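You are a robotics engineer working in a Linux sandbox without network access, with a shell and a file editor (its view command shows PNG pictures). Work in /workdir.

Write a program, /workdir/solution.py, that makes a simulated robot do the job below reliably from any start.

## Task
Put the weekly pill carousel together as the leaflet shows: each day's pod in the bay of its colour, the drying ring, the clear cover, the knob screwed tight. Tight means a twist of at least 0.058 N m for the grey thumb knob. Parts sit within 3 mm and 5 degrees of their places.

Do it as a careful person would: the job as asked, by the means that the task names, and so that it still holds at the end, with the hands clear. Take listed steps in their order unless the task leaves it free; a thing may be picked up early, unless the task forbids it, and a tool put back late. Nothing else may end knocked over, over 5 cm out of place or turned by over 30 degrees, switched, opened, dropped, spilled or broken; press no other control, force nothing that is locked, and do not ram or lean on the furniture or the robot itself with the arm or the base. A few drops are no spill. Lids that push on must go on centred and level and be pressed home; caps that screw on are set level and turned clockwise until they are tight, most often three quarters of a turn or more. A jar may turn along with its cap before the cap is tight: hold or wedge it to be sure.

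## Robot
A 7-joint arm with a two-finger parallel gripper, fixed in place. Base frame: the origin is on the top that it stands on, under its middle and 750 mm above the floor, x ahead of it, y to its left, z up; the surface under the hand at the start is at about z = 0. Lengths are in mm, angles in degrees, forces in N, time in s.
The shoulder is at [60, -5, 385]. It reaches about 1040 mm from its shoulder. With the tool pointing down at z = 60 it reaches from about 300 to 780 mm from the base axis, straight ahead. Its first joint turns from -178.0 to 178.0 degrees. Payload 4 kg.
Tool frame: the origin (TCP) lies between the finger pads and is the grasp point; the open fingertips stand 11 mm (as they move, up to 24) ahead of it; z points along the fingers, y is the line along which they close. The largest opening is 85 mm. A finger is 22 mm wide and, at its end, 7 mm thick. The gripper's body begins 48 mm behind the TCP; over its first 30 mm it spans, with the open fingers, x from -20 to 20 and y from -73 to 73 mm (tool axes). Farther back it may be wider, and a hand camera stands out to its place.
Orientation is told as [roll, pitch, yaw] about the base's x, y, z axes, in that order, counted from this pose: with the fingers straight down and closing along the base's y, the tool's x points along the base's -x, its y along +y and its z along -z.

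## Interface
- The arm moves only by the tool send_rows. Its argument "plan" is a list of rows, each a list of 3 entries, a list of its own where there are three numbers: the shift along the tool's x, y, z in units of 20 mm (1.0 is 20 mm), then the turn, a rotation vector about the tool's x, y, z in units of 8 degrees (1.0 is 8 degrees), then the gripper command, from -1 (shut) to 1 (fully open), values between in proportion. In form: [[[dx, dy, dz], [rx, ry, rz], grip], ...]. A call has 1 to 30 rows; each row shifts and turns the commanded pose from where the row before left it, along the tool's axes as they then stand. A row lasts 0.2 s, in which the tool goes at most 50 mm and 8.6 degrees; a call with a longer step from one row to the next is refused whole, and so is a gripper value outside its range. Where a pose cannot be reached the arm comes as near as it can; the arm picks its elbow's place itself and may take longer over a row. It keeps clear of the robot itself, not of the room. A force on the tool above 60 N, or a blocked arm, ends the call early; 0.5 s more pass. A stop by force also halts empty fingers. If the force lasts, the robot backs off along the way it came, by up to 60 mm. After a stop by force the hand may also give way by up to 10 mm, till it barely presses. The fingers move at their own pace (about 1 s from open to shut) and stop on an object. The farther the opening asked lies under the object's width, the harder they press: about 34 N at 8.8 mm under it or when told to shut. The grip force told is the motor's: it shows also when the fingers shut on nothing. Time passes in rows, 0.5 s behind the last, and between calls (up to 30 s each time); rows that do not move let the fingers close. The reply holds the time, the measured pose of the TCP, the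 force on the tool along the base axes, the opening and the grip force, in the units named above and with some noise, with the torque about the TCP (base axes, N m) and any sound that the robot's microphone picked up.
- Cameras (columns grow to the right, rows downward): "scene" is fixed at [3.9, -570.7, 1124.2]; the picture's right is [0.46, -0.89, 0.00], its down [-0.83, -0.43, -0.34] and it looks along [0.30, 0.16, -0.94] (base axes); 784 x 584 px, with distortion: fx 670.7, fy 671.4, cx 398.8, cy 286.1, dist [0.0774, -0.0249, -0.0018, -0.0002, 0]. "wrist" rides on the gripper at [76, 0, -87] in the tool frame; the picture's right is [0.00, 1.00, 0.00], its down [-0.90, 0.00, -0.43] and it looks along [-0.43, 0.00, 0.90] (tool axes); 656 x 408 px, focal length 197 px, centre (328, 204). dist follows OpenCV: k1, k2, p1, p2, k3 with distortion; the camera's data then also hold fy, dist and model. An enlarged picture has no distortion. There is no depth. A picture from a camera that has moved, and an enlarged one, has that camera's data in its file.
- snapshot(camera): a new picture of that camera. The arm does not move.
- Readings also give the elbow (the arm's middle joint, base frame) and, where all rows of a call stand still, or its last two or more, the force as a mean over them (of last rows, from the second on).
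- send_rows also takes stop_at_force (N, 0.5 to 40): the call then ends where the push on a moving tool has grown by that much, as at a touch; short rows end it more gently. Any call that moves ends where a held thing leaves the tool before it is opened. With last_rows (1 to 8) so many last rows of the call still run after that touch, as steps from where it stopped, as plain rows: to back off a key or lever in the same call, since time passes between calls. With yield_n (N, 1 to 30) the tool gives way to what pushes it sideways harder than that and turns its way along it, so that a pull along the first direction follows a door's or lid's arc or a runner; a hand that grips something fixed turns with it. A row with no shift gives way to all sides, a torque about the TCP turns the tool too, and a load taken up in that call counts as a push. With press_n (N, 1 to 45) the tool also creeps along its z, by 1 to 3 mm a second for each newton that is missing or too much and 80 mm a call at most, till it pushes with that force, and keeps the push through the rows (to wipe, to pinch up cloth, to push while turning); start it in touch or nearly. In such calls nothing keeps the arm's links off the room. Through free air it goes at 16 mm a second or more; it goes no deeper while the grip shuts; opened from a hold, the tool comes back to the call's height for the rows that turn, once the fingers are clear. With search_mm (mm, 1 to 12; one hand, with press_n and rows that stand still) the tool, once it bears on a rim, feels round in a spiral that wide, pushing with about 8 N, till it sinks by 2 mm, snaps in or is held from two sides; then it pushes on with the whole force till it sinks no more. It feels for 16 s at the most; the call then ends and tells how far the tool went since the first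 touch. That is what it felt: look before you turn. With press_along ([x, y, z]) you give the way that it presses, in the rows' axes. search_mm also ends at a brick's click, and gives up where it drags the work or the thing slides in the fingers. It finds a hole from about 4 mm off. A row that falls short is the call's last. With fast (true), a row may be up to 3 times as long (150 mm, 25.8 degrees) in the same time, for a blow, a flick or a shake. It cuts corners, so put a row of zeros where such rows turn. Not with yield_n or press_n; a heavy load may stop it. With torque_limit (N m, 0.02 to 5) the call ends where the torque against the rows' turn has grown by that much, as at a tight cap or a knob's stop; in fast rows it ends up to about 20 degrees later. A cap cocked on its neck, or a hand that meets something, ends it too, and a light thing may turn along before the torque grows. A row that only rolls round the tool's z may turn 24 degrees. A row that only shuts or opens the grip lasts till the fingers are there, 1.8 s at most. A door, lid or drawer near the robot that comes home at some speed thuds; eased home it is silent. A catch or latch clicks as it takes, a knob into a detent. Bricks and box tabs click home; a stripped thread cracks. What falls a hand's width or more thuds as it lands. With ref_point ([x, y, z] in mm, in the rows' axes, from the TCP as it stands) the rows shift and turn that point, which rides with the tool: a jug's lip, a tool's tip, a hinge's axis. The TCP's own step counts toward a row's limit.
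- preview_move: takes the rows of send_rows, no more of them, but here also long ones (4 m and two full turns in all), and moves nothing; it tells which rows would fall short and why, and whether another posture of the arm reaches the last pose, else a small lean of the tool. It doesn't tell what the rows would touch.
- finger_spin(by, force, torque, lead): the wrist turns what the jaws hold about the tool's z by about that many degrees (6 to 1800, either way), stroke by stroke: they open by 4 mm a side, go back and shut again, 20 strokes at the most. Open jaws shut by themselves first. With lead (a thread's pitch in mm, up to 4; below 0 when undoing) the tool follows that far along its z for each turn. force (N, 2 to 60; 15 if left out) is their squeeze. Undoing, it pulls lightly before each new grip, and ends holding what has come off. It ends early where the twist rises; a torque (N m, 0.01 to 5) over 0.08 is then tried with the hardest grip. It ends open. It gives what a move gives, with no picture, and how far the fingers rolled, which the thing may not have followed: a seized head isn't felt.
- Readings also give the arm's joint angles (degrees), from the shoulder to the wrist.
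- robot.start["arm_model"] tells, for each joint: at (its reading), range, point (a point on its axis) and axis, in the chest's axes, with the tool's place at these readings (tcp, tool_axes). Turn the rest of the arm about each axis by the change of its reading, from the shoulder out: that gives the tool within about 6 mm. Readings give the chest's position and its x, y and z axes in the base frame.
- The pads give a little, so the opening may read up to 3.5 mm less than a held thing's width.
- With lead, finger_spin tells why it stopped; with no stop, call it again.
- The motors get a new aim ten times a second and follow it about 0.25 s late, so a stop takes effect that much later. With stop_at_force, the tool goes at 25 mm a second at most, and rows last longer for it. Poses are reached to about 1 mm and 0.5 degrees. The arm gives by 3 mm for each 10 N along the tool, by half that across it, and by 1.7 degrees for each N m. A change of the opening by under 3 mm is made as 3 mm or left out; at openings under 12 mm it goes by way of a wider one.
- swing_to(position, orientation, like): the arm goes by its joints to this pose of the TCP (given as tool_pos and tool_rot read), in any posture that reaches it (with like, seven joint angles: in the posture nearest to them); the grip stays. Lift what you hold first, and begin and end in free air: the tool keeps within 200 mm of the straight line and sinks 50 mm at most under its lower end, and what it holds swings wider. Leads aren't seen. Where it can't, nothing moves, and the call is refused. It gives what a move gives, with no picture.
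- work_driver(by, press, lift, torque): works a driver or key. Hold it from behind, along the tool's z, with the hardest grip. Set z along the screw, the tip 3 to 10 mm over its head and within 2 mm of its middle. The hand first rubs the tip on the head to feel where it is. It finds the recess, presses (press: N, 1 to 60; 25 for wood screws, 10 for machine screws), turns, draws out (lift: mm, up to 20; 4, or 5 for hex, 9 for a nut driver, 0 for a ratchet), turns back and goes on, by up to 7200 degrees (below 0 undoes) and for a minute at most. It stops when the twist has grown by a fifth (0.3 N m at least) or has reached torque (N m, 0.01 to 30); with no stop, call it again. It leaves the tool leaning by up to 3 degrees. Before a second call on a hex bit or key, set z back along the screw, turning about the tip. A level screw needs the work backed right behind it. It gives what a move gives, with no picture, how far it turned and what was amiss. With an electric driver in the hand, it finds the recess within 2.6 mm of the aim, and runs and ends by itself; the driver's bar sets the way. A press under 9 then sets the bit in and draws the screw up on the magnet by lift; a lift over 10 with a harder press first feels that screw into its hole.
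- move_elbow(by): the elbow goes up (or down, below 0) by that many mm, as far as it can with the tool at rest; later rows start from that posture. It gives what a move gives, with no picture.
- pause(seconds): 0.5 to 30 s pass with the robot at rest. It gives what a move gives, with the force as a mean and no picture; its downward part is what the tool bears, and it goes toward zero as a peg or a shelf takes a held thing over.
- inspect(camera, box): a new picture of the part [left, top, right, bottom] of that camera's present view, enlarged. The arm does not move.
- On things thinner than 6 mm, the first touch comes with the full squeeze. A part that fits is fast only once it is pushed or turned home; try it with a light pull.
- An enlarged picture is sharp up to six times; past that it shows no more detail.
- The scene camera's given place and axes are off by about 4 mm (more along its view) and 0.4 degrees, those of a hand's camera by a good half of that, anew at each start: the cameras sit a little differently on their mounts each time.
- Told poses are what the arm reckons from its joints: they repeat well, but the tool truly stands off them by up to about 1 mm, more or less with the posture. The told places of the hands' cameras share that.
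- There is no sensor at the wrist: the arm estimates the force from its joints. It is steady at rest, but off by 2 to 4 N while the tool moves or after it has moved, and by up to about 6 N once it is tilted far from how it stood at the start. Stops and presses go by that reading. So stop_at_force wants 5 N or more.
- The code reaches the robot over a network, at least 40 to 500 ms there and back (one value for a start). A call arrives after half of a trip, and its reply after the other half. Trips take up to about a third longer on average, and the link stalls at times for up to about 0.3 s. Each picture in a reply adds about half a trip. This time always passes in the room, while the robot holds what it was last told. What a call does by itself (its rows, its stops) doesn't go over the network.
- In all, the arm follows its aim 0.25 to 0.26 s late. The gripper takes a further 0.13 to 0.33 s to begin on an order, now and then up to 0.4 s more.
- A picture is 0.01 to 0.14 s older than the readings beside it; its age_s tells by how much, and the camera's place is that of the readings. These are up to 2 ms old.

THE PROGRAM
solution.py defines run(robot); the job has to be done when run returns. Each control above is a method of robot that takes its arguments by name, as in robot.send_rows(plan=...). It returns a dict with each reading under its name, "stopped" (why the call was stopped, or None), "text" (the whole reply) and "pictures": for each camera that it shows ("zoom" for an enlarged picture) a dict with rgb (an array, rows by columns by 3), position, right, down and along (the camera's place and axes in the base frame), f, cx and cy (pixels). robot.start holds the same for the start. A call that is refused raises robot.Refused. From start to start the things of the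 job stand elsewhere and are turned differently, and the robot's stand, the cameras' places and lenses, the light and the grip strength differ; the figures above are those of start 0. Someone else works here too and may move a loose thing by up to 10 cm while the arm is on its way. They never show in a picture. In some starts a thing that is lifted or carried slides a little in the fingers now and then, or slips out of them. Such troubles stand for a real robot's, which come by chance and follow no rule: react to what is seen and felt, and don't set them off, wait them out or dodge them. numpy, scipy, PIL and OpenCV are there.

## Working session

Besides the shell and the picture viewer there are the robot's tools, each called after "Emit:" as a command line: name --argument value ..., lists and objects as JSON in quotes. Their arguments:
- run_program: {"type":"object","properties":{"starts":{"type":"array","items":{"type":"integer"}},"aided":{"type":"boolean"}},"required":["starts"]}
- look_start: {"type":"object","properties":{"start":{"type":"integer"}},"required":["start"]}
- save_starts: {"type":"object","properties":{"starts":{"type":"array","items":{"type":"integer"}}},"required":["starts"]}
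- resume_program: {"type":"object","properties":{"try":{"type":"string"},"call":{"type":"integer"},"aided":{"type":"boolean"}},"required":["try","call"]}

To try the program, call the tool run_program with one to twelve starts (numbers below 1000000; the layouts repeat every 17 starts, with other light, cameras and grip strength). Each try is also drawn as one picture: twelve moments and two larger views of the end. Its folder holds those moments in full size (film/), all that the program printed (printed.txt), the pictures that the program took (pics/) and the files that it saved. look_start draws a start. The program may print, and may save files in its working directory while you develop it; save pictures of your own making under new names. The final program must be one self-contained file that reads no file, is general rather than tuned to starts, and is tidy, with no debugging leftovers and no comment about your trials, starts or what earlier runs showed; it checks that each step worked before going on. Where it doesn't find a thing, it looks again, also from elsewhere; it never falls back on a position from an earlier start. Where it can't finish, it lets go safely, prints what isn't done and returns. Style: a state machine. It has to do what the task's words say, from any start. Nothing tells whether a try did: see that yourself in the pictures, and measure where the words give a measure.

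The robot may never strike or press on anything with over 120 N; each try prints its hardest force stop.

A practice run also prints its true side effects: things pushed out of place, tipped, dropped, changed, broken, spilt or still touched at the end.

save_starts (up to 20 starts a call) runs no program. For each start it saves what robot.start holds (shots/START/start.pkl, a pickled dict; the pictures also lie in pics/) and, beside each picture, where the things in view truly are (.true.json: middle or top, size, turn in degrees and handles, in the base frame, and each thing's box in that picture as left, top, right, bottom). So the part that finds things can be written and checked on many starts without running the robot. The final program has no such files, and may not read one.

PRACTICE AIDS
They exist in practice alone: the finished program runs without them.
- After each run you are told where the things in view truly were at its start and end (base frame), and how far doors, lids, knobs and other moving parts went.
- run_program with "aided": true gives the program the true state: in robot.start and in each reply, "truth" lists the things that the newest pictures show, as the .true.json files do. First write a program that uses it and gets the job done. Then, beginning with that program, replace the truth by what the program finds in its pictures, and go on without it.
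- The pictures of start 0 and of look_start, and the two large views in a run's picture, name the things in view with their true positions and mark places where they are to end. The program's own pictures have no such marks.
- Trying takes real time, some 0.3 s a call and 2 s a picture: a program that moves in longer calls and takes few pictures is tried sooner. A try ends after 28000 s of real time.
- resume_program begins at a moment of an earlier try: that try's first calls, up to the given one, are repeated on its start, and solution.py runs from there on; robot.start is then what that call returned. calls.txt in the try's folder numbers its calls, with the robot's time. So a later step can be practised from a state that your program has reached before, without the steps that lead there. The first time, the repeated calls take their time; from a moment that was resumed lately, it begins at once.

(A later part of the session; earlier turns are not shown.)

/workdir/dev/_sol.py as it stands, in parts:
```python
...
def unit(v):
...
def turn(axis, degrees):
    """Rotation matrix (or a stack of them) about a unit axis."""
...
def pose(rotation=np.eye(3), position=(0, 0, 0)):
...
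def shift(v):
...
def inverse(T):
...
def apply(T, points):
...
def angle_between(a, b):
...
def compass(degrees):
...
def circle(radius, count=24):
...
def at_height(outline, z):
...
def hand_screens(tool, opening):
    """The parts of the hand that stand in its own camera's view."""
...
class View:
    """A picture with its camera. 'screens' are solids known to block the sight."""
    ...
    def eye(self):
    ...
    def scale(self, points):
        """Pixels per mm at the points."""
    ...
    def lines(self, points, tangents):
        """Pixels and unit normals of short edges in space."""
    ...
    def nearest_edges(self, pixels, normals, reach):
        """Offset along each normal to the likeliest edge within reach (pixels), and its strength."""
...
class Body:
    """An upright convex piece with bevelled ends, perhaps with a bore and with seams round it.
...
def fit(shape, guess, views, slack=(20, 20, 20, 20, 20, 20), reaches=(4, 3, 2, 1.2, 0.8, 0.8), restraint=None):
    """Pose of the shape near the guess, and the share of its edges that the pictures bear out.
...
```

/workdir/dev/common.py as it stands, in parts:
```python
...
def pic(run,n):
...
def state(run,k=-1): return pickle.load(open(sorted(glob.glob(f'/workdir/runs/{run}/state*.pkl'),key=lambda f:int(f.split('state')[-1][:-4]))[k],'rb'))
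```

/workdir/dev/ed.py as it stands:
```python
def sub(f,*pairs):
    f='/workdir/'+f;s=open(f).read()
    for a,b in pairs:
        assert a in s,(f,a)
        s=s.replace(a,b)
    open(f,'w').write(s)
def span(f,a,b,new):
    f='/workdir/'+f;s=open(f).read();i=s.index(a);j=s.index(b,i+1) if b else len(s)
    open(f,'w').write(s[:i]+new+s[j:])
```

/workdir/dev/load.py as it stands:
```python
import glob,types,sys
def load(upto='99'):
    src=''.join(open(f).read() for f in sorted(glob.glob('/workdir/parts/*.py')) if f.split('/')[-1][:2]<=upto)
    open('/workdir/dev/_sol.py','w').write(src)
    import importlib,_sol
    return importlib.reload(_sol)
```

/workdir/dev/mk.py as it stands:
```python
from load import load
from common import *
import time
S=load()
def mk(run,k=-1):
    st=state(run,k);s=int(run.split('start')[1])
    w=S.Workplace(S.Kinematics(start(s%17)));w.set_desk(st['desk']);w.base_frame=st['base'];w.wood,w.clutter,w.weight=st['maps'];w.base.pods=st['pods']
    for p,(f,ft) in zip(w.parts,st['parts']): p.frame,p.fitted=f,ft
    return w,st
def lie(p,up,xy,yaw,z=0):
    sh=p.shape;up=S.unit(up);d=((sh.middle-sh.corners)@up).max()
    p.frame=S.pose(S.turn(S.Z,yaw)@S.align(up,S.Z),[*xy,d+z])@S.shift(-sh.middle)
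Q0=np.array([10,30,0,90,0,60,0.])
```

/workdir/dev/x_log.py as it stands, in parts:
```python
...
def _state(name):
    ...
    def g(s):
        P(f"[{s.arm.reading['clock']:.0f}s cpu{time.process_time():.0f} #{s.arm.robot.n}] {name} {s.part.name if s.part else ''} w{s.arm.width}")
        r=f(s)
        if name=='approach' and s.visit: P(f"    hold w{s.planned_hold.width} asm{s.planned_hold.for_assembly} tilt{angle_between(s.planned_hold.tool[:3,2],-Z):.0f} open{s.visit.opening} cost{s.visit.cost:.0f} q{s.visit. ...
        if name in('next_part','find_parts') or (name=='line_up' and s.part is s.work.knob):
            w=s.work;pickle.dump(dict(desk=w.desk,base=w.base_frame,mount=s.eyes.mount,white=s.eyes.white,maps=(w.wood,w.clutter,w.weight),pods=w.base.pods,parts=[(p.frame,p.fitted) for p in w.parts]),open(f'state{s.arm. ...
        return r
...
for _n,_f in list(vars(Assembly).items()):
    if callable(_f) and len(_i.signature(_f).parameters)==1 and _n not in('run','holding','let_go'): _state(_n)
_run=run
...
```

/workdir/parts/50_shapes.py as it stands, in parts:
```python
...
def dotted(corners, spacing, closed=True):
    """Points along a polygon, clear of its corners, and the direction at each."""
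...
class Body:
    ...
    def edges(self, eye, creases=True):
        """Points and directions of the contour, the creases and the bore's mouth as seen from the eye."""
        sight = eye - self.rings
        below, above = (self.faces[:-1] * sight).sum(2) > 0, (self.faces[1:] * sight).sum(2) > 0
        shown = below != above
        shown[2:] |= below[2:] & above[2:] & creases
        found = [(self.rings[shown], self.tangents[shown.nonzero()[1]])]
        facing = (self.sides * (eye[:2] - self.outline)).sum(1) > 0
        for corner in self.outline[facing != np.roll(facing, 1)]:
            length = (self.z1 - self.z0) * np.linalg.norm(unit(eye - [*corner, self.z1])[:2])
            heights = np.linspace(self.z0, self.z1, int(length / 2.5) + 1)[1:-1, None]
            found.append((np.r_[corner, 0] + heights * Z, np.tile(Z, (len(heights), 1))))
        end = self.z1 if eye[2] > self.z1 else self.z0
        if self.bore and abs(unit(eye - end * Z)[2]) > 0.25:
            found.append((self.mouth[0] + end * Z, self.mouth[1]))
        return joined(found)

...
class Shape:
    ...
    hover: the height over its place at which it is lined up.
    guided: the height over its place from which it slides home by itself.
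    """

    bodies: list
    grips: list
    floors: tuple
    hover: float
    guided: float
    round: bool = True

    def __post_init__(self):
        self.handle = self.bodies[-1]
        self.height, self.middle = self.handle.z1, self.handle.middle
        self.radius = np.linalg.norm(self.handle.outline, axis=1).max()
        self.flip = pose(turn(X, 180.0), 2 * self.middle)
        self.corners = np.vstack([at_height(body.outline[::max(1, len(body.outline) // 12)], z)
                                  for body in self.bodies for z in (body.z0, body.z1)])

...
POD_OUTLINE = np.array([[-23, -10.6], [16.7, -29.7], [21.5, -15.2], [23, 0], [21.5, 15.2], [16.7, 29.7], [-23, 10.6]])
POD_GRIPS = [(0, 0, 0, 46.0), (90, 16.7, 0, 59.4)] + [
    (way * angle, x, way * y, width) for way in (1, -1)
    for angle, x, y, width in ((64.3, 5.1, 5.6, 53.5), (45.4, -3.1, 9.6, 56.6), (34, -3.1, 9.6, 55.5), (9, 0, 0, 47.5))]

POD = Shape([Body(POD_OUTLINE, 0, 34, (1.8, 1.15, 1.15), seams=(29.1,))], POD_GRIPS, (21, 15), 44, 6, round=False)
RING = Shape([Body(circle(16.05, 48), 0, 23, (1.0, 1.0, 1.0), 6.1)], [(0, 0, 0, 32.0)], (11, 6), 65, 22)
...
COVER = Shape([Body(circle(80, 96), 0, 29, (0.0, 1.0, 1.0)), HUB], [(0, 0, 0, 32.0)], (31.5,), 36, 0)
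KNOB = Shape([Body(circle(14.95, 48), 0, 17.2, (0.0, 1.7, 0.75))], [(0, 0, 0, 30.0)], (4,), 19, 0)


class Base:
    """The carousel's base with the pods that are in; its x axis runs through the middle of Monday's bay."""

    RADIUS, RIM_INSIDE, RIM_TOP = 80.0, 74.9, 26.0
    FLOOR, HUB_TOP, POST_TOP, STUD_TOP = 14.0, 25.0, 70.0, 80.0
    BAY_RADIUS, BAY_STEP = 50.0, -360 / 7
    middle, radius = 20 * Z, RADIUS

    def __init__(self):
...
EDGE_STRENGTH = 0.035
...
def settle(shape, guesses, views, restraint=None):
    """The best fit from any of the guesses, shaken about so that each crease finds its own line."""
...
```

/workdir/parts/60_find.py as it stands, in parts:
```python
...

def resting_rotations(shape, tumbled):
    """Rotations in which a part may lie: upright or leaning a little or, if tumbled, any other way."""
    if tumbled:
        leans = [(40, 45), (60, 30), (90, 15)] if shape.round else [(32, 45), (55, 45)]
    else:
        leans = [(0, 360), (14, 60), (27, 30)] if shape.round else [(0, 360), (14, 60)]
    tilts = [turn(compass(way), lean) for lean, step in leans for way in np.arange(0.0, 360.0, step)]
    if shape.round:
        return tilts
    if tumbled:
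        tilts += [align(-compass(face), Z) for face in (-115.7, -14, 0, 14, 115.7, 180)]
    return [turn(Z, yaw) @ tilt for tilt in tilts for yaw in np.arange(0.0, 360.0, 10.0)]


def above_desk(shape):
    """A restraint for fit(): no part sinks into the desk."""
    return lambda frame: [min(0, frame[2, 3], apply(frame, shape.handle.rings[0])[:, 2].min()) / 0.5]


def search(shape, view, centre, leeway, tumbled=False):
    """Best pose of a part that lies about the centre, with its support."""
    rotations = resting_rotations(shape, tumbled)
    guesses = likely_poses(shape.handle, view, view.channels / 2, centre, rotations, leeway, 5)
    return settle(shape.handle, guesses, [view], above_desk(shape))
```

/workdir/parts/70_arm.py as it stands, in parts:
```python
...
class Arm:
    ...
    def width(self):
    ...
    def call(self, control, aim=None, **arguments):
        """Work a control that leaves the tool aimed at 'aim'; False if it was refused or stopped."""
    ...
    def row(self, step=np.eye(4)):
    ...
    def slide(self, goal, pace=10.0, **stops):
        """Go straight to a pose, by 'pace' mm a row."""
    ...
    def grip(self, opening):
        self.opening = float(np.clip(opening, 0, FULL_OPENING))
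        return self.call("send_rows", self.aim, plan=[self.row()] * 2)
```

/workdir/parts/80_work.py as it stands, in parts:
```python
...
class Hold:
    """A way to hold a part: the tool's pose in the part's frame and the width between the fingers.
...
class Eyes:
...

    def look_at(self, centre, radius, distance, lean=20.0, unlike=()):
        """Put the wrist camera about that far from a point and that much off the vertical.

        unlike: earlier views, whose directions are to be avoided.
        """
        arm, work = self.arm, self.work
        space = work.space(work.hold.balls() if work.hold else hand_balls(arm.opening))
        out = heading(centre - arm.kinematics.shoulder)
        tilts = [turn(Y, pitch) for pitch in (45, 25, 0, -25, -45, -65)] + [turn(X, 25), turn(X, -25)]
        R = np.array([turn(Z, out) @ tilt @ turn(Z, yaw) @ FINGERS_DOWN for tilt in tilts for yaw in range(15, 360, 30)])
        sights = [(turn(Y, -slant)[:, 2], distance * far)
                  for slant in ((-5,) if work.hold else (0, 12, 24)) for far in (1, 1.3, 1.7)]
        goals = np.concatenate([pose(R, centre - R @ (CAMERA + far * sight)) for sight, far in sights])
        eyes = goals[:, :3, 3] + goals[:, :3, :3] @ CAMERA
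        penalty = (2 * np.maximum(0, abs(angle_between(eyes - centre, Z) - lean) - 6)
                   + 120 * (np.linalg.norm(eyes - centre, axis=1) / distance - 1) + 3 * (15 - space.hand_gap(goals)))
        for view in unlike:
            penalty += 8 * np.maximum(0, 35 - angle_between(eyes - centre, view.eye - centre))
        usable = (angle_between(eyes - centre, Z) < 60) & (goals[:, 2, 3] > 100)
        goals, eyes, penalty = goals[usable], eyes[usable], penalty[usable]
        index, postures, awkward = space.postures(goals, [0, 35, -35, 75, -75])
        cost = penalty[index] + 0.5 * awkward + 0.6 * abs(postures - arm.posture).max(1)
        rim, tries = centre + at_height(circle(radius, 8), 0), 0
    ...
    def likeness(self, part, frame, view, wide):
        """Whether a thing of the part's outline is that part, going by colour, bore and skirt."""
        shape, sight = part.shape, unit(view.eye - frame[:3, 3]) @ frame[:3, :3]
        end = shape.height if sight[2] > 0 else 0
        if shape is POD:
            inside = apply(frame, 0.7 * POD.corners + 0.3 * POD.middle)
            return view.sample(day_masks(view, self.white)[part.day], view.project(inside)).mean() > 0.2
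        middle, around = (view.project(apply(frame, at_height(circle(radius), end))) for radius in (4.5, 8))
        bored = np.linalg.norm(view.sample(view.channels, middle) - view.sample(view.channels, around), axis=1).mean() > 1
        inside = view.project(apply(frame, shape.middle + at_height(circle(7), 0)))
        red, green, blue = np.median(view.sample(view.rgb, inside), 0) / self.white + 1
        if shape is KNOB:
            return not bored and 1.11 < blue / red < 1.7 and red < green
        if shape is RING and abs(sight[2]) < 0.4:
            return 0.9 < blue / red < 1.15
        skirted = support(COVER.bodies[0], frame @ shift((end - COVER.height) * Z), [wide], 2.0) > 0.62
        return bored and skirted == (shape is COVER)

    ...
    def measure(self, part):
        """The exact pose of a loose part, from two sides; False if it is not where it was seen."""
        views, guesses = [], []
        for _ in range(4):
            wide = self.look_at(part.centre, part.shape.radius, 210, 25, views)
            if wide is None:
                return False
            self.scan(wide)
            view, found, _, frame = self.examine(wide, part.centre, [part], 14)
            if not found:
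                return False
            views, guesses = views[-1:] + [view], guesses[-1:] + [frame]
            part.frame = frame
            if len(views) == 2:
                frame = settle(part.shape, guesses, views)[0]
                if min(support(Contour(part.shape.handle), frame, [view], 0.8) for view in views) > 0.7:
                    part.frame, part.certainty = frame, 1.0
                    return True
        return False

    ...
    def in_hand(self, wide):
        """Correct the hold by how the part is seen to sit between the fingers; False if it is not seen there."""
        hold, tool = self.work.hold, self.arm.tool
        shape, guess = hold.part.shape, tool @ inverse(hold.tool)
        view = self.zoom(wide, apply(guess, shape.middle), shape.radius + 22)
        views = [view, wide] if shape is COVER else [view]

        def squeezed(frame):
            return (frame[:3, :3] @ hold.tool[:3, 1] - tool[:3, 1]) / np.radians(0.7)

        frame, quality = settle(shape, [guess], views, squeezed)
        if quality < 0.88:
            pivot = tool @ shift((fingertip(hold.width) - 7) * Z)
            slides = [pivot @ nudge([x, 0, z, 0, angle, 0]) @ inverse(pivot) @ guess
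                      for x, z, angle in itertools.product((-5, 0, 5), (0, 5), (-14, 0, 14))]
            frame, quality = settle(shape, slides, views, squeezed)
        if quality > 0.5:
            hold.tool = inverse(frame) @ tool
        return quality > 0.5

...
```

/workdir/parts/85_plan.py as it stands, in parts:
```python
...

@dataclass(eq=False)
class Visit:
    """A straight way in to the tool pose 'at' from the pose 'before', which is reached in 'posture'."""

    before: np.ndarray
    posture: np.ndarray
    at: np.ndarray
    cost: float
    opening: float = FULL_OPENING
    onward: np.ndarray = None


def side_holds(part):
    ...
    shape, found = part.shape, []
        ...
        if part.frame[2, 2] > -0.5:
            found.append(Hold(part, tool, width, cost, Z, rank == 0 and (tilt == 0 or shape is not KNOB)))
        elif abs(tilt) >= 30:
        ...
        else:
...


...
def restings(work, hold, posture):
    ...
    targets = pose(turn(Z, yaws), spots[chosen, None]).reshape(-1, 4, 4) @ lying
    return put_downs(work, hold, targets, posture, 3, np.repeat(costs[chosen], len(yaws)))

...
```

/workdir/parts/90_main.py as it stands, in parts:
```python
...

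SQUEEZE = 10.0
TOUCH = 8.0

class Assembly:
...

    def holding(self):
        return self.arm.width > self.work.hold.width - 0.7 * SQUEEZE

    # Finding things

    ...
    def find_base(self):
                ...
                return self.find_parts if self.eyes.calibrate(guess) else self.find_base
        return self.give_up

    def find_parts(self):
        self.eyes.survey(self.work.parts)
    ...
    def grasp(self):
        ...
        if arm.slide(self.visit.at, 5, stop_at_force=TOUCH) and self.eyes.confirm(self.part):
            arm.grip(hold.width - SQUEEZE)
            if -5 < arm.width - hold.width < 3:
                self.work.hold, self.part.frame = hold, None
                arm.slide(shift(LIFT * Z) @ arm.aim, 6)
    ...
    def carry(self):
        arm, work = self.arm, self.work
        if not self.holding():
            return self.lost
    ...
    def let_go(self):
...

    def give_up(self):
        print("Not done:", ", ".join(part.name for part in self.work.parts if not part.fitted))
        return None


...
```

View /workdir/v/a.png

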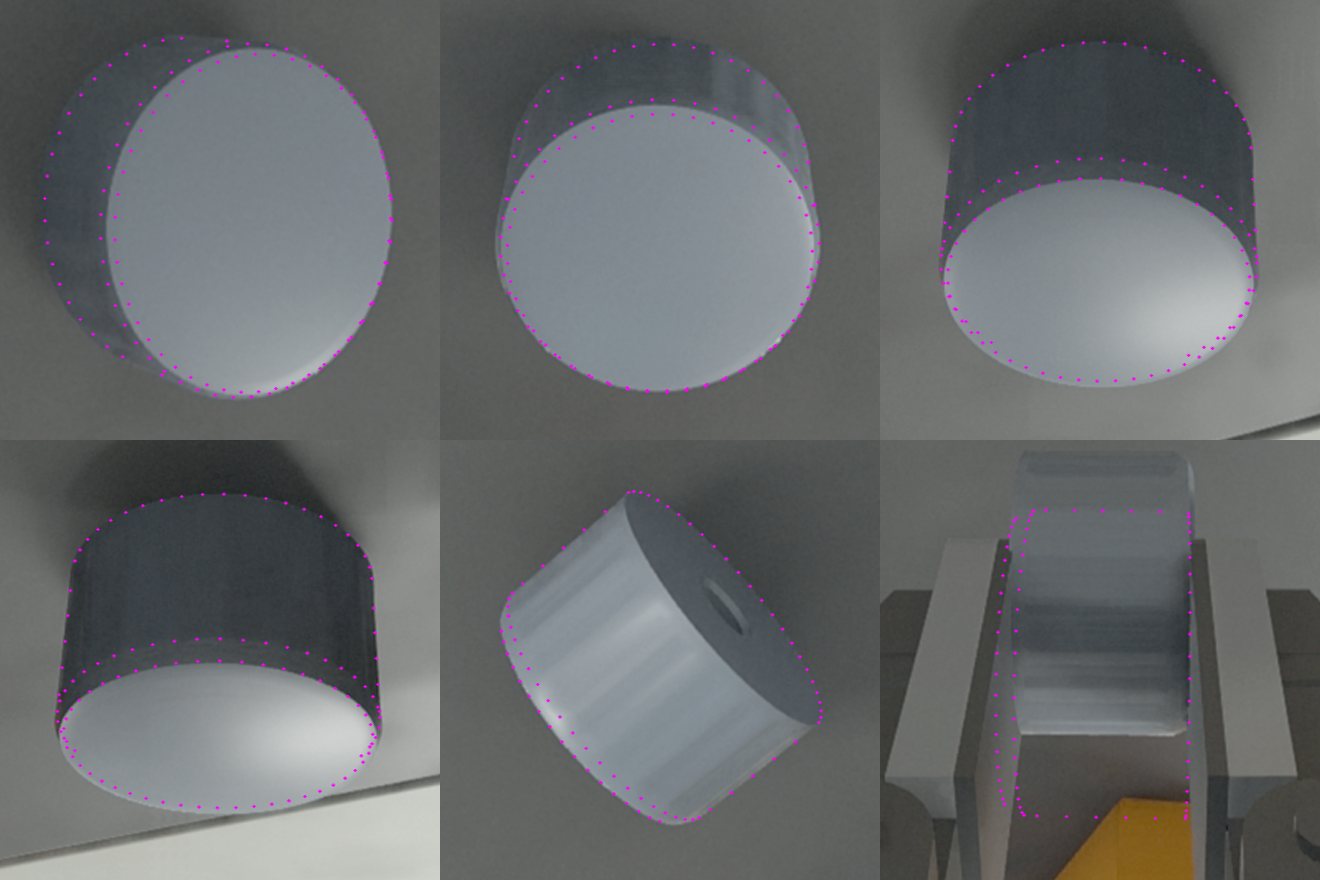

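```bash
cd /workdir/dev; grep -n "pic1[89]\|pic20" ../runs/012_start8/log.txt | sed -E 's/ +/ /g' | cut -c1-60,150-200 | awk '{print $2,$NF}' | tr '\n' ';'; cat > t12.py <<'E'
from mk import *
import itertools
run='012_start8';st=state(run)
V=[S.View(pic(run,n),st['mount'],S.hand_screens(pic(run,n)['tool'],52 if n in(184,186) else 85)) for n in (180,182,184,186,193)]
res=[]
for r,z1,ov,ins in itertools.product((14.9,15.1),(16.8,17.1,17.4),(.0,.3,.6),(.2,.4,.6)):
    B=S.Body(S.circle(r,48),0,z1,(0,ov,ins));f=S.pose(position=[584,230.5,0])
    o=[S.fit(B,f,[v],(2,2,.4,.01,.01,.01),(2,1,.7))[1] for v in V]
    t=[S.angle_between(S.fit(B,f,[v],(2,2,2,20,20,20),(2,1,.7,.7))[0][:3,2],S.Z) for v in V]
    res.append((np.mean(o),r,z1,ov,ins,np.array(o),np.array(t)))
for x in sorted(res,key=lambda x:-x[0])[:8]: print(*x)
E
python3 t12.py
```

```text
examine 234.;examine 13;examine 122;examine 12.;examine 12.;measure 0.1;confirm pic184;confirm pic186;examine pic188;examine 80;examine pic190;examine 12;examine 10;measure 0.2;confirm pic195;confirm pic197;in_hand ERR[-1;examine pic201;examine 17;examine 46.;examine 35;examine 38;examine 17;measure ERR[-0.;confirm pic209;0.9199247259802371 14.9 17.4 0.0 0.4 [0.9  0.93 0.97 0.94 0.87] [1.54 1.67 0.81 0.36 1.76]
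0.8972844568056033 14.9 17.4 0.0 0.2 [0.84 0.92 0.97 0.91 0.85] [1.94 2.04 1.49 0.78 1.96]
0.8870555137588095 14.9 17.1 0.0 0.4 [0.91 0.93 0.91 0.8  0.89] [1.93 2.02 1.26 0.4  2.13]
0.8796833749765358 14.9 16.8 0.0 0.2 [0.97 0.91 0.84 0.75 0.93] [2.49 2.59 1.36 0.27 2.55]
0.8745926855398913 14.9 16.8 0.0 0.4 [0.91 0.95 0.84 0.78 0.89] [2.28 2.35 1.31 0.23 2.46]
0.8719718876915896 14.9 17.1 0.0 0.2 [0.93 0.93 0.85 0.77 0.87] [2.22 2.32 1.86 0.73 2.25]
0.8648861181598001 14.9 17.4 0.3 0.2 [0.82 0.88 0.87 0.91 0.84] [2.15 2.27 1.66 0.82 2.23]
0.8468612917290667 14.9 17.1 0.3 0.2 [0.86 0.9  0.86 0.77 0.85] [2.43 2.56 1.84 0.85 2.53]
```

```bash
cd /workdir/dev; python3 - <<'E'
from ed import *
sub('parts/50_shapes.py',
('Body(circle(14.95, 48), 0, 17.2, (0.0, 1.7, 0.75))','Body(circle(14.9, 48), 0, 17.4, (0.0, 0.0, 0.45))'),
('''        shown[2:] |= below[2:] & above[2:] & creases
''','''        first = 0 if eye[2] < self.z0 else 2
        shown[first:] |= below[first:] & above[first:] & creases
'''))
span('parts/60_find.py','def resting_rotations','def above_desk','''def resting_rotations(shape, tumbled):
    """Rotations in which a part may lie, its two ends taken as alike: leaning a little or, if tumbled, anyhow."""
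    leans = [(0, 360), (14, 60), (27, 30), (42, 24), (58, 20), (74, 18), (90, 15)]
    leans = leans[:7 if tumbled else 3 if shape.round else 2]
    tilts = [turn(compass(way), lean) for lean, step in leans for way in np.arange(0.0, 360.0, step)]
    yaws = np.arange(0.0, 360.0, 360 if shape.round else 15 if tumbled else 10)
    return [turn(Z, yaw) @ tilt for tilt in tilts for yaw in yaws]


''')
E
cat > t13.py <<'E'
from mk import *
import re,sys
def marks(sh):
    if sh is S.POD: return S.dotted([[9,-12,0],[9,12,0]],1,False),5
    if sh is S.RING: return S.dotted(S.at_height(S.circle(7.7,24),0),9),.7
    return S.dotted(S.at_height(S.circle(3.4,24),0),9),1.
for run in sys.argv[1:]:
  st=state(run)
  for l in open(f'../runs/{run}/log.txt'):
    m=re.search(r"examine .* -> (.*) c\[([^\]]*)\].*ttilt(\d+) .* pic(\d+)",l)
    if not m or 'cover' in m[1]: continue
    sh=S.POD if 'pod' in m[1] else S.RING if 'ring' in m[1] else S.KNOB
    p=pic(run,int(m[4]));v=S.View(p,st['mount'],S.hand_screens(p['tool'],85));t=time.time()
    f,q=S.search(sh,v,np.array(m[2].split(),float),10,int(m[3])==90)
    e=S.apply(S.inverse(f),v.eye);end=sh.height*(e[2]>sh.middle[2]);(P,T),r=marks(sh)
    px,n=v.lines(S.apply(f,P+end*S.Z),T@f[:3,:3].T);sc=v.scale(f[:3,3]);o,s=v.nearest_edges(px,n,r*sc)
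    print(m[1][:10],m[3],m[4],f'q{q:.2f} cos{abs(S.unit(e-end*S.Z)[2]):.2f} sc{sc:.1f}',np.percentile(s*(abs(o)<r*sc),[30,50,70])*100,f'{np.median(o)/sc:.1f} {time.time()-t:.1f}s')
E
python3 t13.py 012_start8 012_start52
```

```text
Tuesday's  0 18 q0.94 cos0.88 sc2.9 [ 44.03  80.09 102.64] -3.1 0.1s
Wednesday' 0 19 q0.93 cos0.78 sc2.9 [120.52 148.86 157.11] -1.7 0.1s
Thursday's 0 20 q0.97 cos0.83 sc2.7 [31.62 36.05 88.21] -0.2 0.2s
the knob 0 21 q0.99 cos0.77 sc3.1 [1.15 1.46 1.74] 0.1 0.1s
Friday's p 0 23 q0.92 cos0.73 sc2.8 [ 68.38 111.01 151.46] -0.4 0.2s
the drying 0 24 q0.88 cos0.74 sc3.0 [0.   0.68 0.8 ] -0.5 0.1s
Sunday's p 14 26 q0.83 cos0.94 sc3.0 [ 51.85  87.47 108.03] -2.5 0.2s
Saturday's 0 37 q0.93 cos0.71 sc2.9 [ 18.56  42.05 109.23] 0.6 0.2s
Monday's p 0 39 q0.91 cos0.82 sc2.8 [ 71.97 110.49 133.03] -3.3 0.1s
Wednesday' 0 41 q0.86 cos0.89 sc3.1 [ 68.41 116.41 136.01] -3.4 0.1s
Wednesday' 0 43 q0.92 cos0.89 sc3.0 [ 70.91 136.97 160.04] -2.5 0.1s
Wednesday' 90 51 q0.98 cos0.28 sc3.4 [ 89.44 112.56 121.67] -2.2 0.6s
the drying 0 53 q0.88 cos0.95 sc3.6 [0.66 0.82 0.87] 0.0 0.1s
Wednesday' 90 54 q0.95 cos0.01 sc3.7 [145.53 147.21 148.76] -0.2 0.6s
the drying 0 62 q0.96 cos0.61 sc3.9 [0.71 0.81 0.98] -0.1 0.1s
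Wednesday' 180 63 q0.84 cos0.91 sc3.0 [1.17 1.38 1.55] -0.2 0.2s
Wednesday' 180 65 q0.89 cos0.90 sc3.5 [1.44 1.7  1.9 ] 0.2 0.2s
Wednesday' 90 73 q0.91 cos0.02 sc3.3 [69.22 70.39 73.52] -0.7 0.6s
Wednesday' 90 75 q0.98 cos0.34 sc3.6 [0.   0.   6.28] 5.1 0.6s
Wednesday' 0 83 q0.87 cos0.93 sc3.0 [ 64.7  138.06 160.67] -2.4 0.1s
Wednesday' 0 85 q0.95 cos0.85 sc3.4 [ 83.19 123.97 160.93] -2.6 0.2s
the drying 0 105 q0.95 cos0.91 sc5.1 [0.87 0.95 1.12] -0.1 0.1s
the drying 0 107 q0.94 cos0.89 sc5.2 [0.76 0.89 1.39] -0.0 0.1s
the drying 90 115 q0.98 cos0.37 sc4.8 [ 2.32  3.07 22.18] 0.6 0.1s
the drying 90 117 q0.77 cos0.27 sc5.4 [11.72 17.1  33.08] 0.0 0.2s
the drying 180 125 q0.81 cos0.91 sc3.1 [11.73 31.18 68.06] 0.0 0.1s
the drying 180 126 q0.75 cos0.91 sc5.0 [ 9.15 32.35 65.36] -0.0 0.1s
the drying 180 128 q0.94 cos0.90 sc4.6 [12.97 35.67 59.72] -0.0 0.1s
the drying 90 136 q0.99 cos0.27 sc5.5 [ 1.16 19.05 64.23] 0.5 0.1s
the drying 90 138 q0.99 cos0.31 sc5.7 [ 1.58  3.55 49.05] -0.5 0.1s
the knob 0 180 q0.97 cos0.89 sc4.7 [1.59 1.94 2.32] 0.3 0.1s
the knob 0 182 q1.00 cos0.90 sc5.3 [1.34 1.55 1.75] 0.0 0.1s
the knob 0 189 q0.56 cos0.22 sc4.7 [ 3.01 30.48 89.53] -0.7 0.1s
the knob 0 191 q0.99 cos0.89 sc4.8 [1.38 1.77 2.1 ] -0.3 0.1s
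the knob 0 193 q1.00 cos0.90 sc4.8 [1.57 1.7  2.  ] -0.2 0.1s
the knob 90 202 q0.90 cos0.35 sc5.3 [3.45 4.28 4.61] -0.0 0.1s
the knob 90 204 q0.67 cos0.06 sc4.3 [87.93 93.28 98.54] 0.1 0.1s
the knob 90 205 q0.70 cos0.11 sc3.7 [ 7.49  9.85 12.13] 0.2 0.1s
the knob 90 206 q0.76 cos0.01 sc4.2 [ 2.62  3.73 30.09] -0.0 0.1s
the knob 90 207 q1.00 cos0.23 sc5.7 [25.87 33.74 41.55] 0.1 0.1s
Wednesday' 0 18 q0.95 cos0.68 sc2.9 [ 23.4   55.83 140.31] -2.1 0.1s
the drying 0 19 q0.93 cos0.82 sc3.9 [0.73 0.91 1.01] 0.0 0.1s
Saturday's 0 21 q0.89 cos0.97 sc2.8 [ 23.97  61.71 138.44] -0.6 0.2s
the knob 0 22 q0.89 cos0.66 sc2.9 [1.28 1.46 1.7 ] 0.1 0.1s
Monday's p 16 26 q0.94 cos0.92 sc3.0 [ 74.49 101.51 139.6 ] -3.5 0.1s
Thursday's 19 27 q0.93 cos0.84 sc3.0 [66.2  79.97 94.06] -2.4 0.1s
Friday's p 0 38 q0.97 cos0.69 sc2.8 [ 80.66  90.63 164.83] -0.9 0.1s
Sunday's p 0 39 q0.95 cos0.55 sc2.8 [ 73.8  121.78 143.96] -1.6 0.2s
Tuesday's  0 42 q0.98 cos0.58 sc3.0 [124.41 153.85 174.46] -2.1 0.1s
Wednesday' 0 45 q0.93 cos0.90 sc3.5 [ 92.58 141.57 179.51] -2.3 0.2s
Wednesday' 0 47 q0.97 cos0.84 sc3.3 [110.15 144.93 188.22] -2.6 0.1s
Wednesday' 90 55 q0.98 cos0.28 sc3.5 [105.03 122.04 141.11] -0.9 0.6s
Wednesday' 90 57 q0.95 cos0.03 sc3.8 [7.79 8.08 8.32] 0.4 0.6s
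Wednesday' 0 65 q0.86 cos0.86 sc3.0 [ 82.7  145.83 173.4 ] -3.2 0.2s
Wednesday' 0 67 q0.91 cos0.89 sc2.9 [ 88.91 134.76 180.35] -2.8 0.1s
Wednesday' 0 69 q0.96 cos0.90 sc3.4 [ 85.43 151.99 187.12] -2.4 0.1s
Wednesday' 90 77 q1.00 cos0.34 sc3.1 [72.15 73.86 79.  ] 1.5 0.6s
Wednesday' 90 79 q0.93 cos0.21 sc3.7 [56.3  57.4  59.32] 2.3 0.6s
Wednesday' 180 87 q0.86 cos0.86 sc3.2 [2.8  3.15 3.58] -0.8 0.2s
Wednesday' 180 89 q0.88 cos0.90 sc3.5 [2.07 2.3  2.75] 0.1 0.2s
Wednesday' 0 97 q0.93 cos0.90 sc3.1 [ 95.29 135.06 173.69] -3.2 0.2s
Wednesday' 0 99 q0.89 cos0.90 sc3.4 [ 95.81 149.27 186.79] -3.1 0.1s
Wednesday' 0 101 q0.88 cos0.84 sc3.3 [ 97.22 127.81 151.02] -2.2 0.2s
```

```bash
cd /workdir/dev; python3 - <<'E'
from ed import *
sub('parts/50_shapes.py',
('''@dataclass(eq=False)
class Shape:''','''@dataclass(eq=False)
class Mark:
    """What tells one end of a part from the other: edges within reach (mm) of a line on that end."""

    line: tuple
    reach: float
    on_top: bool


@dataclass(eq=False)
class Shape:'''),
('''    guided: float
    round''','''    guided: float
    mark: Mark = None
    round'''))
span('parts/50_shapes.py','POD = Shape(','class Base','''LETTERS = Mark(dotted([[9, -12, 0], [9, 12, 0]], 1, closed=False), 5.0, True)
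CHAMFER = Mark(dotted(at_height(circle(7.7), 0), 9), 0.7, False)
THREAD = Mark(dotted(at_height(circle(3.4), 0), 9), 1.0, False)

POD = Shape([Body(POD_OUTLINE, 0, 34, (1.8, 1.15, 1.15), seams=(29.1,))], POD_GRIPS, (21, 15), 44, 6, LETTERS, False)
RING = Shape([Body(circle(16.05, 48), 0, 23, (1.0, 1.0, 1.0), 6.1)], [(0, 0, 0, 32.0)], (11, 6), 65, 22, CHAMFER)
HUB = Body(circle(16.05, 48), 29, 45, (0.0, 1.0, 1.0), 5.6)
COVER = Shape([Body(circle(80, 96), 0, 29, (0.0, 1.0, 1.0)), HUB], [(0, 0, 0, 32.0)], (31.5,), 36, 0)
KNOB = Shape([Body(circle(14.9, 48), 0, 17.4, (0.0, 0.0, 0.45))], [(0, 0, 0, 30.0)], (4,), 19, 0, THREAD)


''')
sub('parts/60_find.py',('def search(','''def right_way_up(shape, frame, views):
    """The pose or its upside-down twin, whichever has the mark on the end where the pictures show it."""
    if shape.mark is None:
        return frame
    facing = [unit(view.eye - apply(frame, shape.middle)) @ frame[:3, 2] for view in views]
    view, sees_top = views[np.abs(facing).argmax()], max(facing, key=abs) > 0
    points, tangents = shape.mark.line
    pixels, normals = view.lines(apply(frame, points + sees_top * shape.height * Z), tangents @ frame[:3, :3].T)
    reach = shape.mark.reach * view.scale(frame[:3, 3])
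    offsets, strength = view.nearest_edges(pixels, normals, reach)
    marked = np.percentile(strength * (abs(offsets) < reach), 60) > 3.5 * EDGE_STRENGTH
    return frame if marked == (sees_top == shape.mark.on_top) else frame @ shape.flip


def search('''))
sub('parts/80_work.py',
('lean=20.0, unlike=()):','lean, unlike=(), axis=Z):'),
('that much off the vertical.','that many degrees off the axis.'),
('abs(angle_between(eyes - centre, Z) - lean)','abs(angle_between(eyes - centre, axis) - lean)'),
('for radius in (4.5, 8))','for radius in (4.7, 10))'),
('''        for _ in range(4):
            wide = self.look_at(part.centre, part.shape.radius, 210, 25, views)
''','''        for endwise in (False, True) * 2:
            axis = part.frame[:3, 2] * np.copysign(1, part.frame[2, 2]) if endwise else Z
            wide = self.look_at(part.centre, part.shape.radius, 210, 25, views, axis)
'''),
('part.frame, part.certainty = frame, 1.0','part.frame, part.certainty = right_way_up(part.shape, frame, views), 1.0'),
('''            frame, quality = settle(shape, slides, views, squeezed)
''','''            slid, better = settle(shape, slides, views, squeezed)
            if better > quality + 0.08:
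                frame, quality = slid, better
'''))
sub('parts/85_plan.py',
('found.append(Hold(part, tool, width, cost, Z, rank == 0 and (tilt == 0 or shape is not KNOB)))',
 '''suits = rank == 0 and part.frame[2, 2] > 0.7 and (tilt == 0 or shape is not KNOB)
            found.append(Hold(part, tool, width, cost, Z, suits))'''),
('posture, 3, np.repeat','posture, 8, np.repeat'))
sub('parts/70_arm.py',('''        return self.call("send_rows", self.aim, plan=[self.row()] * 2)
''','''        return self.call("send_rows", self.aim, plan=[self.row()] * 2)

    @property
    def holding(self):
        return self.width > self.opening + 1 and self.reading["finger_force"] > 8

    def seize(self, width):
        """Close gently on a thing of about that width."""
        for squeeze in (3.5, 7.0):
            self.grip(width - squeeze)
            if self.holding:
                break
        return self.holding and self.width < width + 3
'''))
sub('parts/90_main.py',
('SQUEEZE = 10.0\n',''),
('''    def holding(self):
        return self.arm.width > self.work.hold.width - 0.7 * SQUEEZE

''',''),
('self.holding()','self.arm.holding'),
('''            arm.grip(hold.width - SQUEEZE)
            if -5 < arm.width - hold.width < 3:
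''','''            if arm.seize(hold.width):
'''),
('''        return self.give_up

    def set_aside''','''        return self.put_back

    def put_back(self):
        self.lower_and_let_go()
        return self.measure

    def lower_and_let_go(self):
        """Set the held part down on whatever is under it."""
        arm, hold = self.arm, self.work.hold
        balls, above = hold.balls(), arm.aim
        arm.slide(shift(-apply(arm.tool, balls[:, :3])[:, 2].min() * Z) @ above, 5, stop_at_force=TOUCH)
        self.last_seen = apply(arm.tool @ inverse(hold.tool), hold.part.shape.middle)
        self.visit, hold.part.fallen = Visit(above, arm.posture, arm.aim, 0), True
        self.let_go()

    def set_aside'''),
('''    def give_up(self):
''','''    def give_up(self):
        if self.work.hold:
            self.lower_and_let_go()
'''))
sub('dev/x_log.py',("('run','holding','let_go')","('run','lower_and_let_go','let_go')"),("w{s.arm.width}\")","w{s.arm.width} f{s.arm.reading['finger_force']}\")"))
E
cd ..; python3 dev/lint.py; python3 dev/build.py dev/x_log.py
```

```text
unused globals set()
unused attrs {'tight', 'SWIVELS'}
long [1235, 1370, 1478, 1482, 1682] lines 1853
```

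Emit:
run_program --starts '[8,52,46,42]' --aided true

```text
start 8: the program ran to its end; ended at 1255 s after 836 calls; force stops 0; side effects: none; picture: runs/013_start8/film.png
truly, at the start (base frame, mm): pill carousel base middle [491.0, 401.0, 40.0], turned -25.0 degrees; monday pod middle [333.0, 507.0, 17.0], turned -17.0 degrees; tuesday pod middle [496.0, 235.0, 17.0], turned -160.0 degrees; wednesday pod middle [501.0, 135.0, 17.0], turned -5.0 degrees; thursday pod middle [357.0, 123.0, 17.0], turned -123.0 degrees; friday pod middle [176.0, 128.0, 17.0], turned 17.0 degrees; saturday pod middle [289.0, 399.0, 26.0], turned -20.0 degrees; drying ring middle [689.0, 30.0, 12.0], turned 162.0 degrees; clear cover middle [750.0, 411.0, 31.0], turned 9.0 degrees; grey thumb knob middle [584.0, 231.0, 9.0], turned -40.0 degrees; pod board middle [214.0, 348.0, 5.0], turned -4.0 degrees
truly, at the end (base frame, mm): pill carousel base middle [491.0, 401.0, 40.0], turned -25.0 degrees; monday pod middle [470.0, 355.0, 31.0], turned -116.0 degrees; tuesday pod middle [442.0, 389.0, 31.0], turned -166.0 degrees; wednesday pod middle [452.0, 432.0, 31.0], turned 141.0 degrees; thursday pod middle [490.0, 451.0, 31.0], turned 91.0 degrees; friday pod middle [530.0, 432.0, 31.0], turned 39.0 degrees; saturday pod middle [540.0, 390.0, 31.0], turned -12.0 degrees; sunday pod middle [512.0, 355.0, 31.0], turned -64.0 degrees; drying ring middle [490.0, 400.0, 37.0], turned -123.0 degrees; clear cover middle [491.0, 401.0, 48.0], turned 26.0 degrees; grey thumb knob middle [802.0, 277.0, 18.0], turned 60.0 degrees; binder clip middle [928.0, 250.0, 398.0], turned 80.0 degrees; cover board middle [795.0, 326.0, 5.0], turned -1.0 degrees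; binder clip jaw middle [935.0, 249.0, 406.0], turned to -0.0 degrees (shut 0.0, open 40.0); muscle gel tube middle [1010.0, 310.0, 446.0], turned -90.0 degrees; glue stick middle [1010.0, 230.0, 439.0], turned -90.0 degrees
truly, parts that move: upper organiser drawer slides from 0 (shut) to 130 (open) mm: 0 at the start, 0 to 0 on the way, 0 at the end; lower organiser drawer slides from 0 (shut) to 130 (open) mm: 1.5 at the start, 1.5 to 1.5 on the way, 1.5 at the end; binder clip jaw turns from 0 (shut) to 40 (open) degrees: -0 at the start, -0 to -0 on the way, -0 at the end
Not done: the knob

start 52: the program ran to its end; ended at 783 s after 581 calls; force stops 0; side effects: week knob is still touched; picture: runs/013_start52/film.png
truly, at the start (base frame, mm): pill carousel base middle [464.0, 352.0, 40.0], turned 0.0 degrees; monday pod middle [105.0, 386.0, 22.0], turned 179.0 degrees; tuesday pod middle [314.0, 261.0, 26.0], turned 119.0 degrees; wednesday pod middle [563.0, 82.0, 17.0], turned 48.0 degrees; thursday pod middle [109.0, 309.0, 23.0], turned -177.0 degrees; friday pod middle [301.0, 516.0, 17.0], turned -128.0 degrees; saturday pod middle [397.0, 124.0, 17.0], turned 147.0 degrees; sunday pod middle [198.0, 529.0, 17.0], turned 5.0 degrees; drying ring middle [506.0, 175.0, 12.0], turned 146.0 degrees; clear cover middle [805.0, 377.0, 31.0], turned -110.0 degrees; grey thumb knob middle [767.0, 161.0, 18.0], turned 169.0 degrees; binder clip middle [928.0, 250.0, 398.0], turned 80.0 degrees
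truly, at the end (base frame, mm): pill carousel base middle [395.0, 366.0, 40.0], turned 2.0 degrees; monday pod middle [397.0, 317.0, 31.0], turned -88.0 degrees; tuesday pod middle [357.0, 334.0, 31.0], turned -140.0 degrees; wednesday pod middle [347.0, 376.0, 31.0], turned 169.0 degrees; thursday pod middle [372.0, 410.0, 31.0], turned 118.0 degrees; friday pod middle [416.0, 412.0, 31.0], turned 66.0 degrees; saturday pod middle [444.0, 379.0, 31.0], turned 15.0 degrees; sunday pod middle [435.0, 336.0, 31.0], turned -37.0 degrees; drying ring middle [396.0, 366.0, 37.0], turned 167.0 degrees; clear cover middle [395.0, 367.0, 48.0], turned -95.0 degrees; grey thumb knob middle [395.0, 366.0, 86.0], turned -90.0 degrees; pod board middle [216.0, 334.0, 5.0], turned 1.0 degrees; desk organiser middle [330.0, 663.0, 55.0], turned 0.0 degrees; upper organiser drawer middle [248.0, 660.0, 67.0], slid to 0.0 (shut 0.0, open 130.0); lower organiser drawer middle [248.0, 659.0, 17.0], slid to 1.5 (shut 0.0, open 130.0); clear tape middle [64.0, 296.0, 9.0]
truly, parts that move: upper organiser drawer slides from 0 (shut) to 130 (open) mm: 0 at the start, 0 to 0 on the way, 0 at the end; lower organiser drawer slides from 0 (shut) to 130 (open) mm: 1.5 at the start, 1.5 to 1.5 on the way, 1.5 at the end

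start 46: the program ran to its end; ended at 724 s after 615 calls; force stops 0; side effects: week knob is still touched; picture: runs/013_start46/film.png
truly, at the start (base frame, mm): pill carousel base middle [474.0, 394.0, 40.0], turned 19.0 degrees; monday pod middle [242.0, 515.0, 17.0], turned -49.0 degrees; tuesday pod middle [527.0, 244.0, 17.0], turned -167.0 degrees; wednesday pod middle [646.0, 154.0, 17.0], turned -25.0 degrees; thursday pod middle [99.0, 432.0, 23.0], turned -119.0 degrees; friday pod middle [370.0, 94.0, 17.0], turned 87.0 degrees; saturday pod middle [319.0, 218.0, 26.0], turned -73.0 degrees; sunday pod middle [175.0, 325.0, 26.0], turned -57.0 degrees; drying ring middle [649.0, 360.0, 17.0], turned -100.0 degrees; clear cover middle [901.0, 209.0, 29.0], turned 111.0 degrees; grey thumb knob middle [746.0, 159.0, 18.0], turned -120.0 degrees; clear tape middle [64.0, 296.0, 9.0]; upper organiser drawer middle [248.0, 660.0, 67.0], slid to 0.0 (shut 0.0, open 130.0); pod board middle [224.0, 326.0, 5.0], turned 3.0 degrees; white plastic pouch middle [-2.0, 296.0, 6.0]; lower organiser drawer middle [248.0, 659.0, 17.0], slid to 1.5 (shut 0.0, open 130.0)
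truly, at the end (base frame, mm): pill carousel base middle [436.0, 342.0, 40.0], turned 19.0 degrees; monday pod middle [452.0, 295.0, 31.0], turned -71.0 degrees; tuesday pod middle [409.0, 300.0, 31.0], turned -122.0 degrees; wednesday pod middle [386.0, 337.0, 31.0], turned -173.0 degrees; thursday pod middle [401.0, 378.0, 31.0], turned 134.0 degrees; friday pod middle [442.0, 392.0, 31.0], turned 83.0 degrees; saturday pod middle [477.0, 369.0, 31.0], turned 32.0 degrees; sunday pod middle [483.0, 325.0, 31.0], turned -19.0 degrees; drying ring middle [435.0, 341.0, 37.0], turned -91.0 degrees; clear cover middle [436.0, 342.0, 48.0], turned 136.0 degrees; grey thumb knob middle [436.0, 342.0, 86.0], turned -11.0 degrees; pod board middle [224.0, 326.0, 5.0], turned 3.0 degrees; desk organiser middle [330.0, 663.0, 55.0], turned 0.0 degrees; cover board middle [777.0, 291.0, 5.0], turned 5.0 degrees; carousel leaflet middle [687.0, 620.0, 134.0], turned -1.0 degrees; lower organiser drawer middle [248.0, 659.0, 17.0], slid to 1.5 (shut 0.0, open 130.0)
truly, parts that move: upper organiser drawer slides from 0 (shut) to 130 (open) mm: 0 at the start, 0 to 0 on the way, 0 at the end; lower organiser drawer slides from 0 (shut) to 130 (open) mm: 1.5 at the start, 1.5 to 1.5 on the way, 1.5 at the end; binder clip jaw turns from 0 (shut) to 40 (open) degrees: -0 at the start, -0 to -0 on the way, -0 at the end

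start 42: the program ran to its end; ended at 614 s after 525 calls; force stops 0; side effects: week knob is still touched; picture: runs/013_start42/film.png
truly, at the start (base frame, mm): pill carousel base middle [491.0, 401.0, 40.0], turned -25.0 degrees; monday pod middle [333.0, 507.0, 17.0], turned -17.0 degrees; tuesday pod middle [496.0, 235.0, 17.0], turned -160.0 degrees; wednesday pod middle [501.0, 135.0, 17.0], turned -5.0 degrees; thursday pod middle [357.0, 123.0, 17.0], turned -123.0 degrees; friday pod middle [176.0, 128.0, 17.0], turned 17.0 degrees; saturday pod middle [289.0, 399.0, 26.0], turned -20.0 degrees; sunday pod middle [103.0, 442.0, 22.0], turned -34.0 degrees; drying ring middle [689.0, 30.0, 12.0], turned 162.0 degrees; clear cover middle [750.0, 411.0, 31.0], turned 9.0 degrees; grey thumb knob middle [584.0, 231.0, 9.0], turned -40.0 degrees; pod board middle [214.0, 348.0, 5.0], turned -4.0 degrees; upper organiser drawer middle [248.0, 660.0, 67.0], slid to 0.0 (shut 0.0, open 130.0); desk organiser middle [330.0, 663.0, 55.0], turned 0.0 degrees; lower organiser drawer middle [248.0, 659.0, 17.0], slid to 1.5 (shut 0.0, open 130.0); carousel leaflet middle [680.0, 628.0, 134.0], turned 0.0 degrees
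truly, at the end (base frame, mm): pill carousel base middle [491.0, 401.0, 40.0], turned -25.0 degrees; monday pod middle [469.0, 356.0, 31.0], turned -116.0 degrees; tuesday pod middle [442.0, 390.0, 31.0], turned -167.0 degrees; wednesday pod middle [452.0, 432.0, 31.0], turned 141.0 degrees; thursday pod middle [491.0, 450.0, 31.0], turned 90.0 degrees; friday pod middle [530.0, 432.0, 31.0], turned 39.0 degrees; saturday pod middle [539.0, 390.0, 31.0], turned -13.0 degrees; sunday pod middle [513.0, 355.0, 31.0], turned -64.0 degrees; drying ring middle [491.0, 400.0, 37.0], turned -130.0 degrees; clear cover middle [491.0, 401.0, 48.0], turned 33.0 degrees; grey thumb knob middle [491.0, 401.0, 86.0], turned -17.0 degrees; carousel leaflet middle [680.0, 628.0, 134.0], turned 0.0 degrees; pod board middle [214.0, 348.0, 5.0], turned -4.0 degrees; cover board middle [795.0, 326.0, 5.0], turned -1.0 degrees; desk organiser middle [330.0, 663.0, 55.0], turned 0.0 degrees; upper organiser drawer middle [248.0, 660.0, 67.0], slid to 0.0 (shut 0.0, open 130.0)
truly, parts that move: upper organiser drawer slides from 0 (shut) to 130 (open) mm: 0 at the start, 0 to 0 on the way, 0 at the end; lower organiser drawer slides from 0 (shut) to 130 (open) mm: 1.5 at the start, 1.5 to 1.5 on the way, 1.5 at the end
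```

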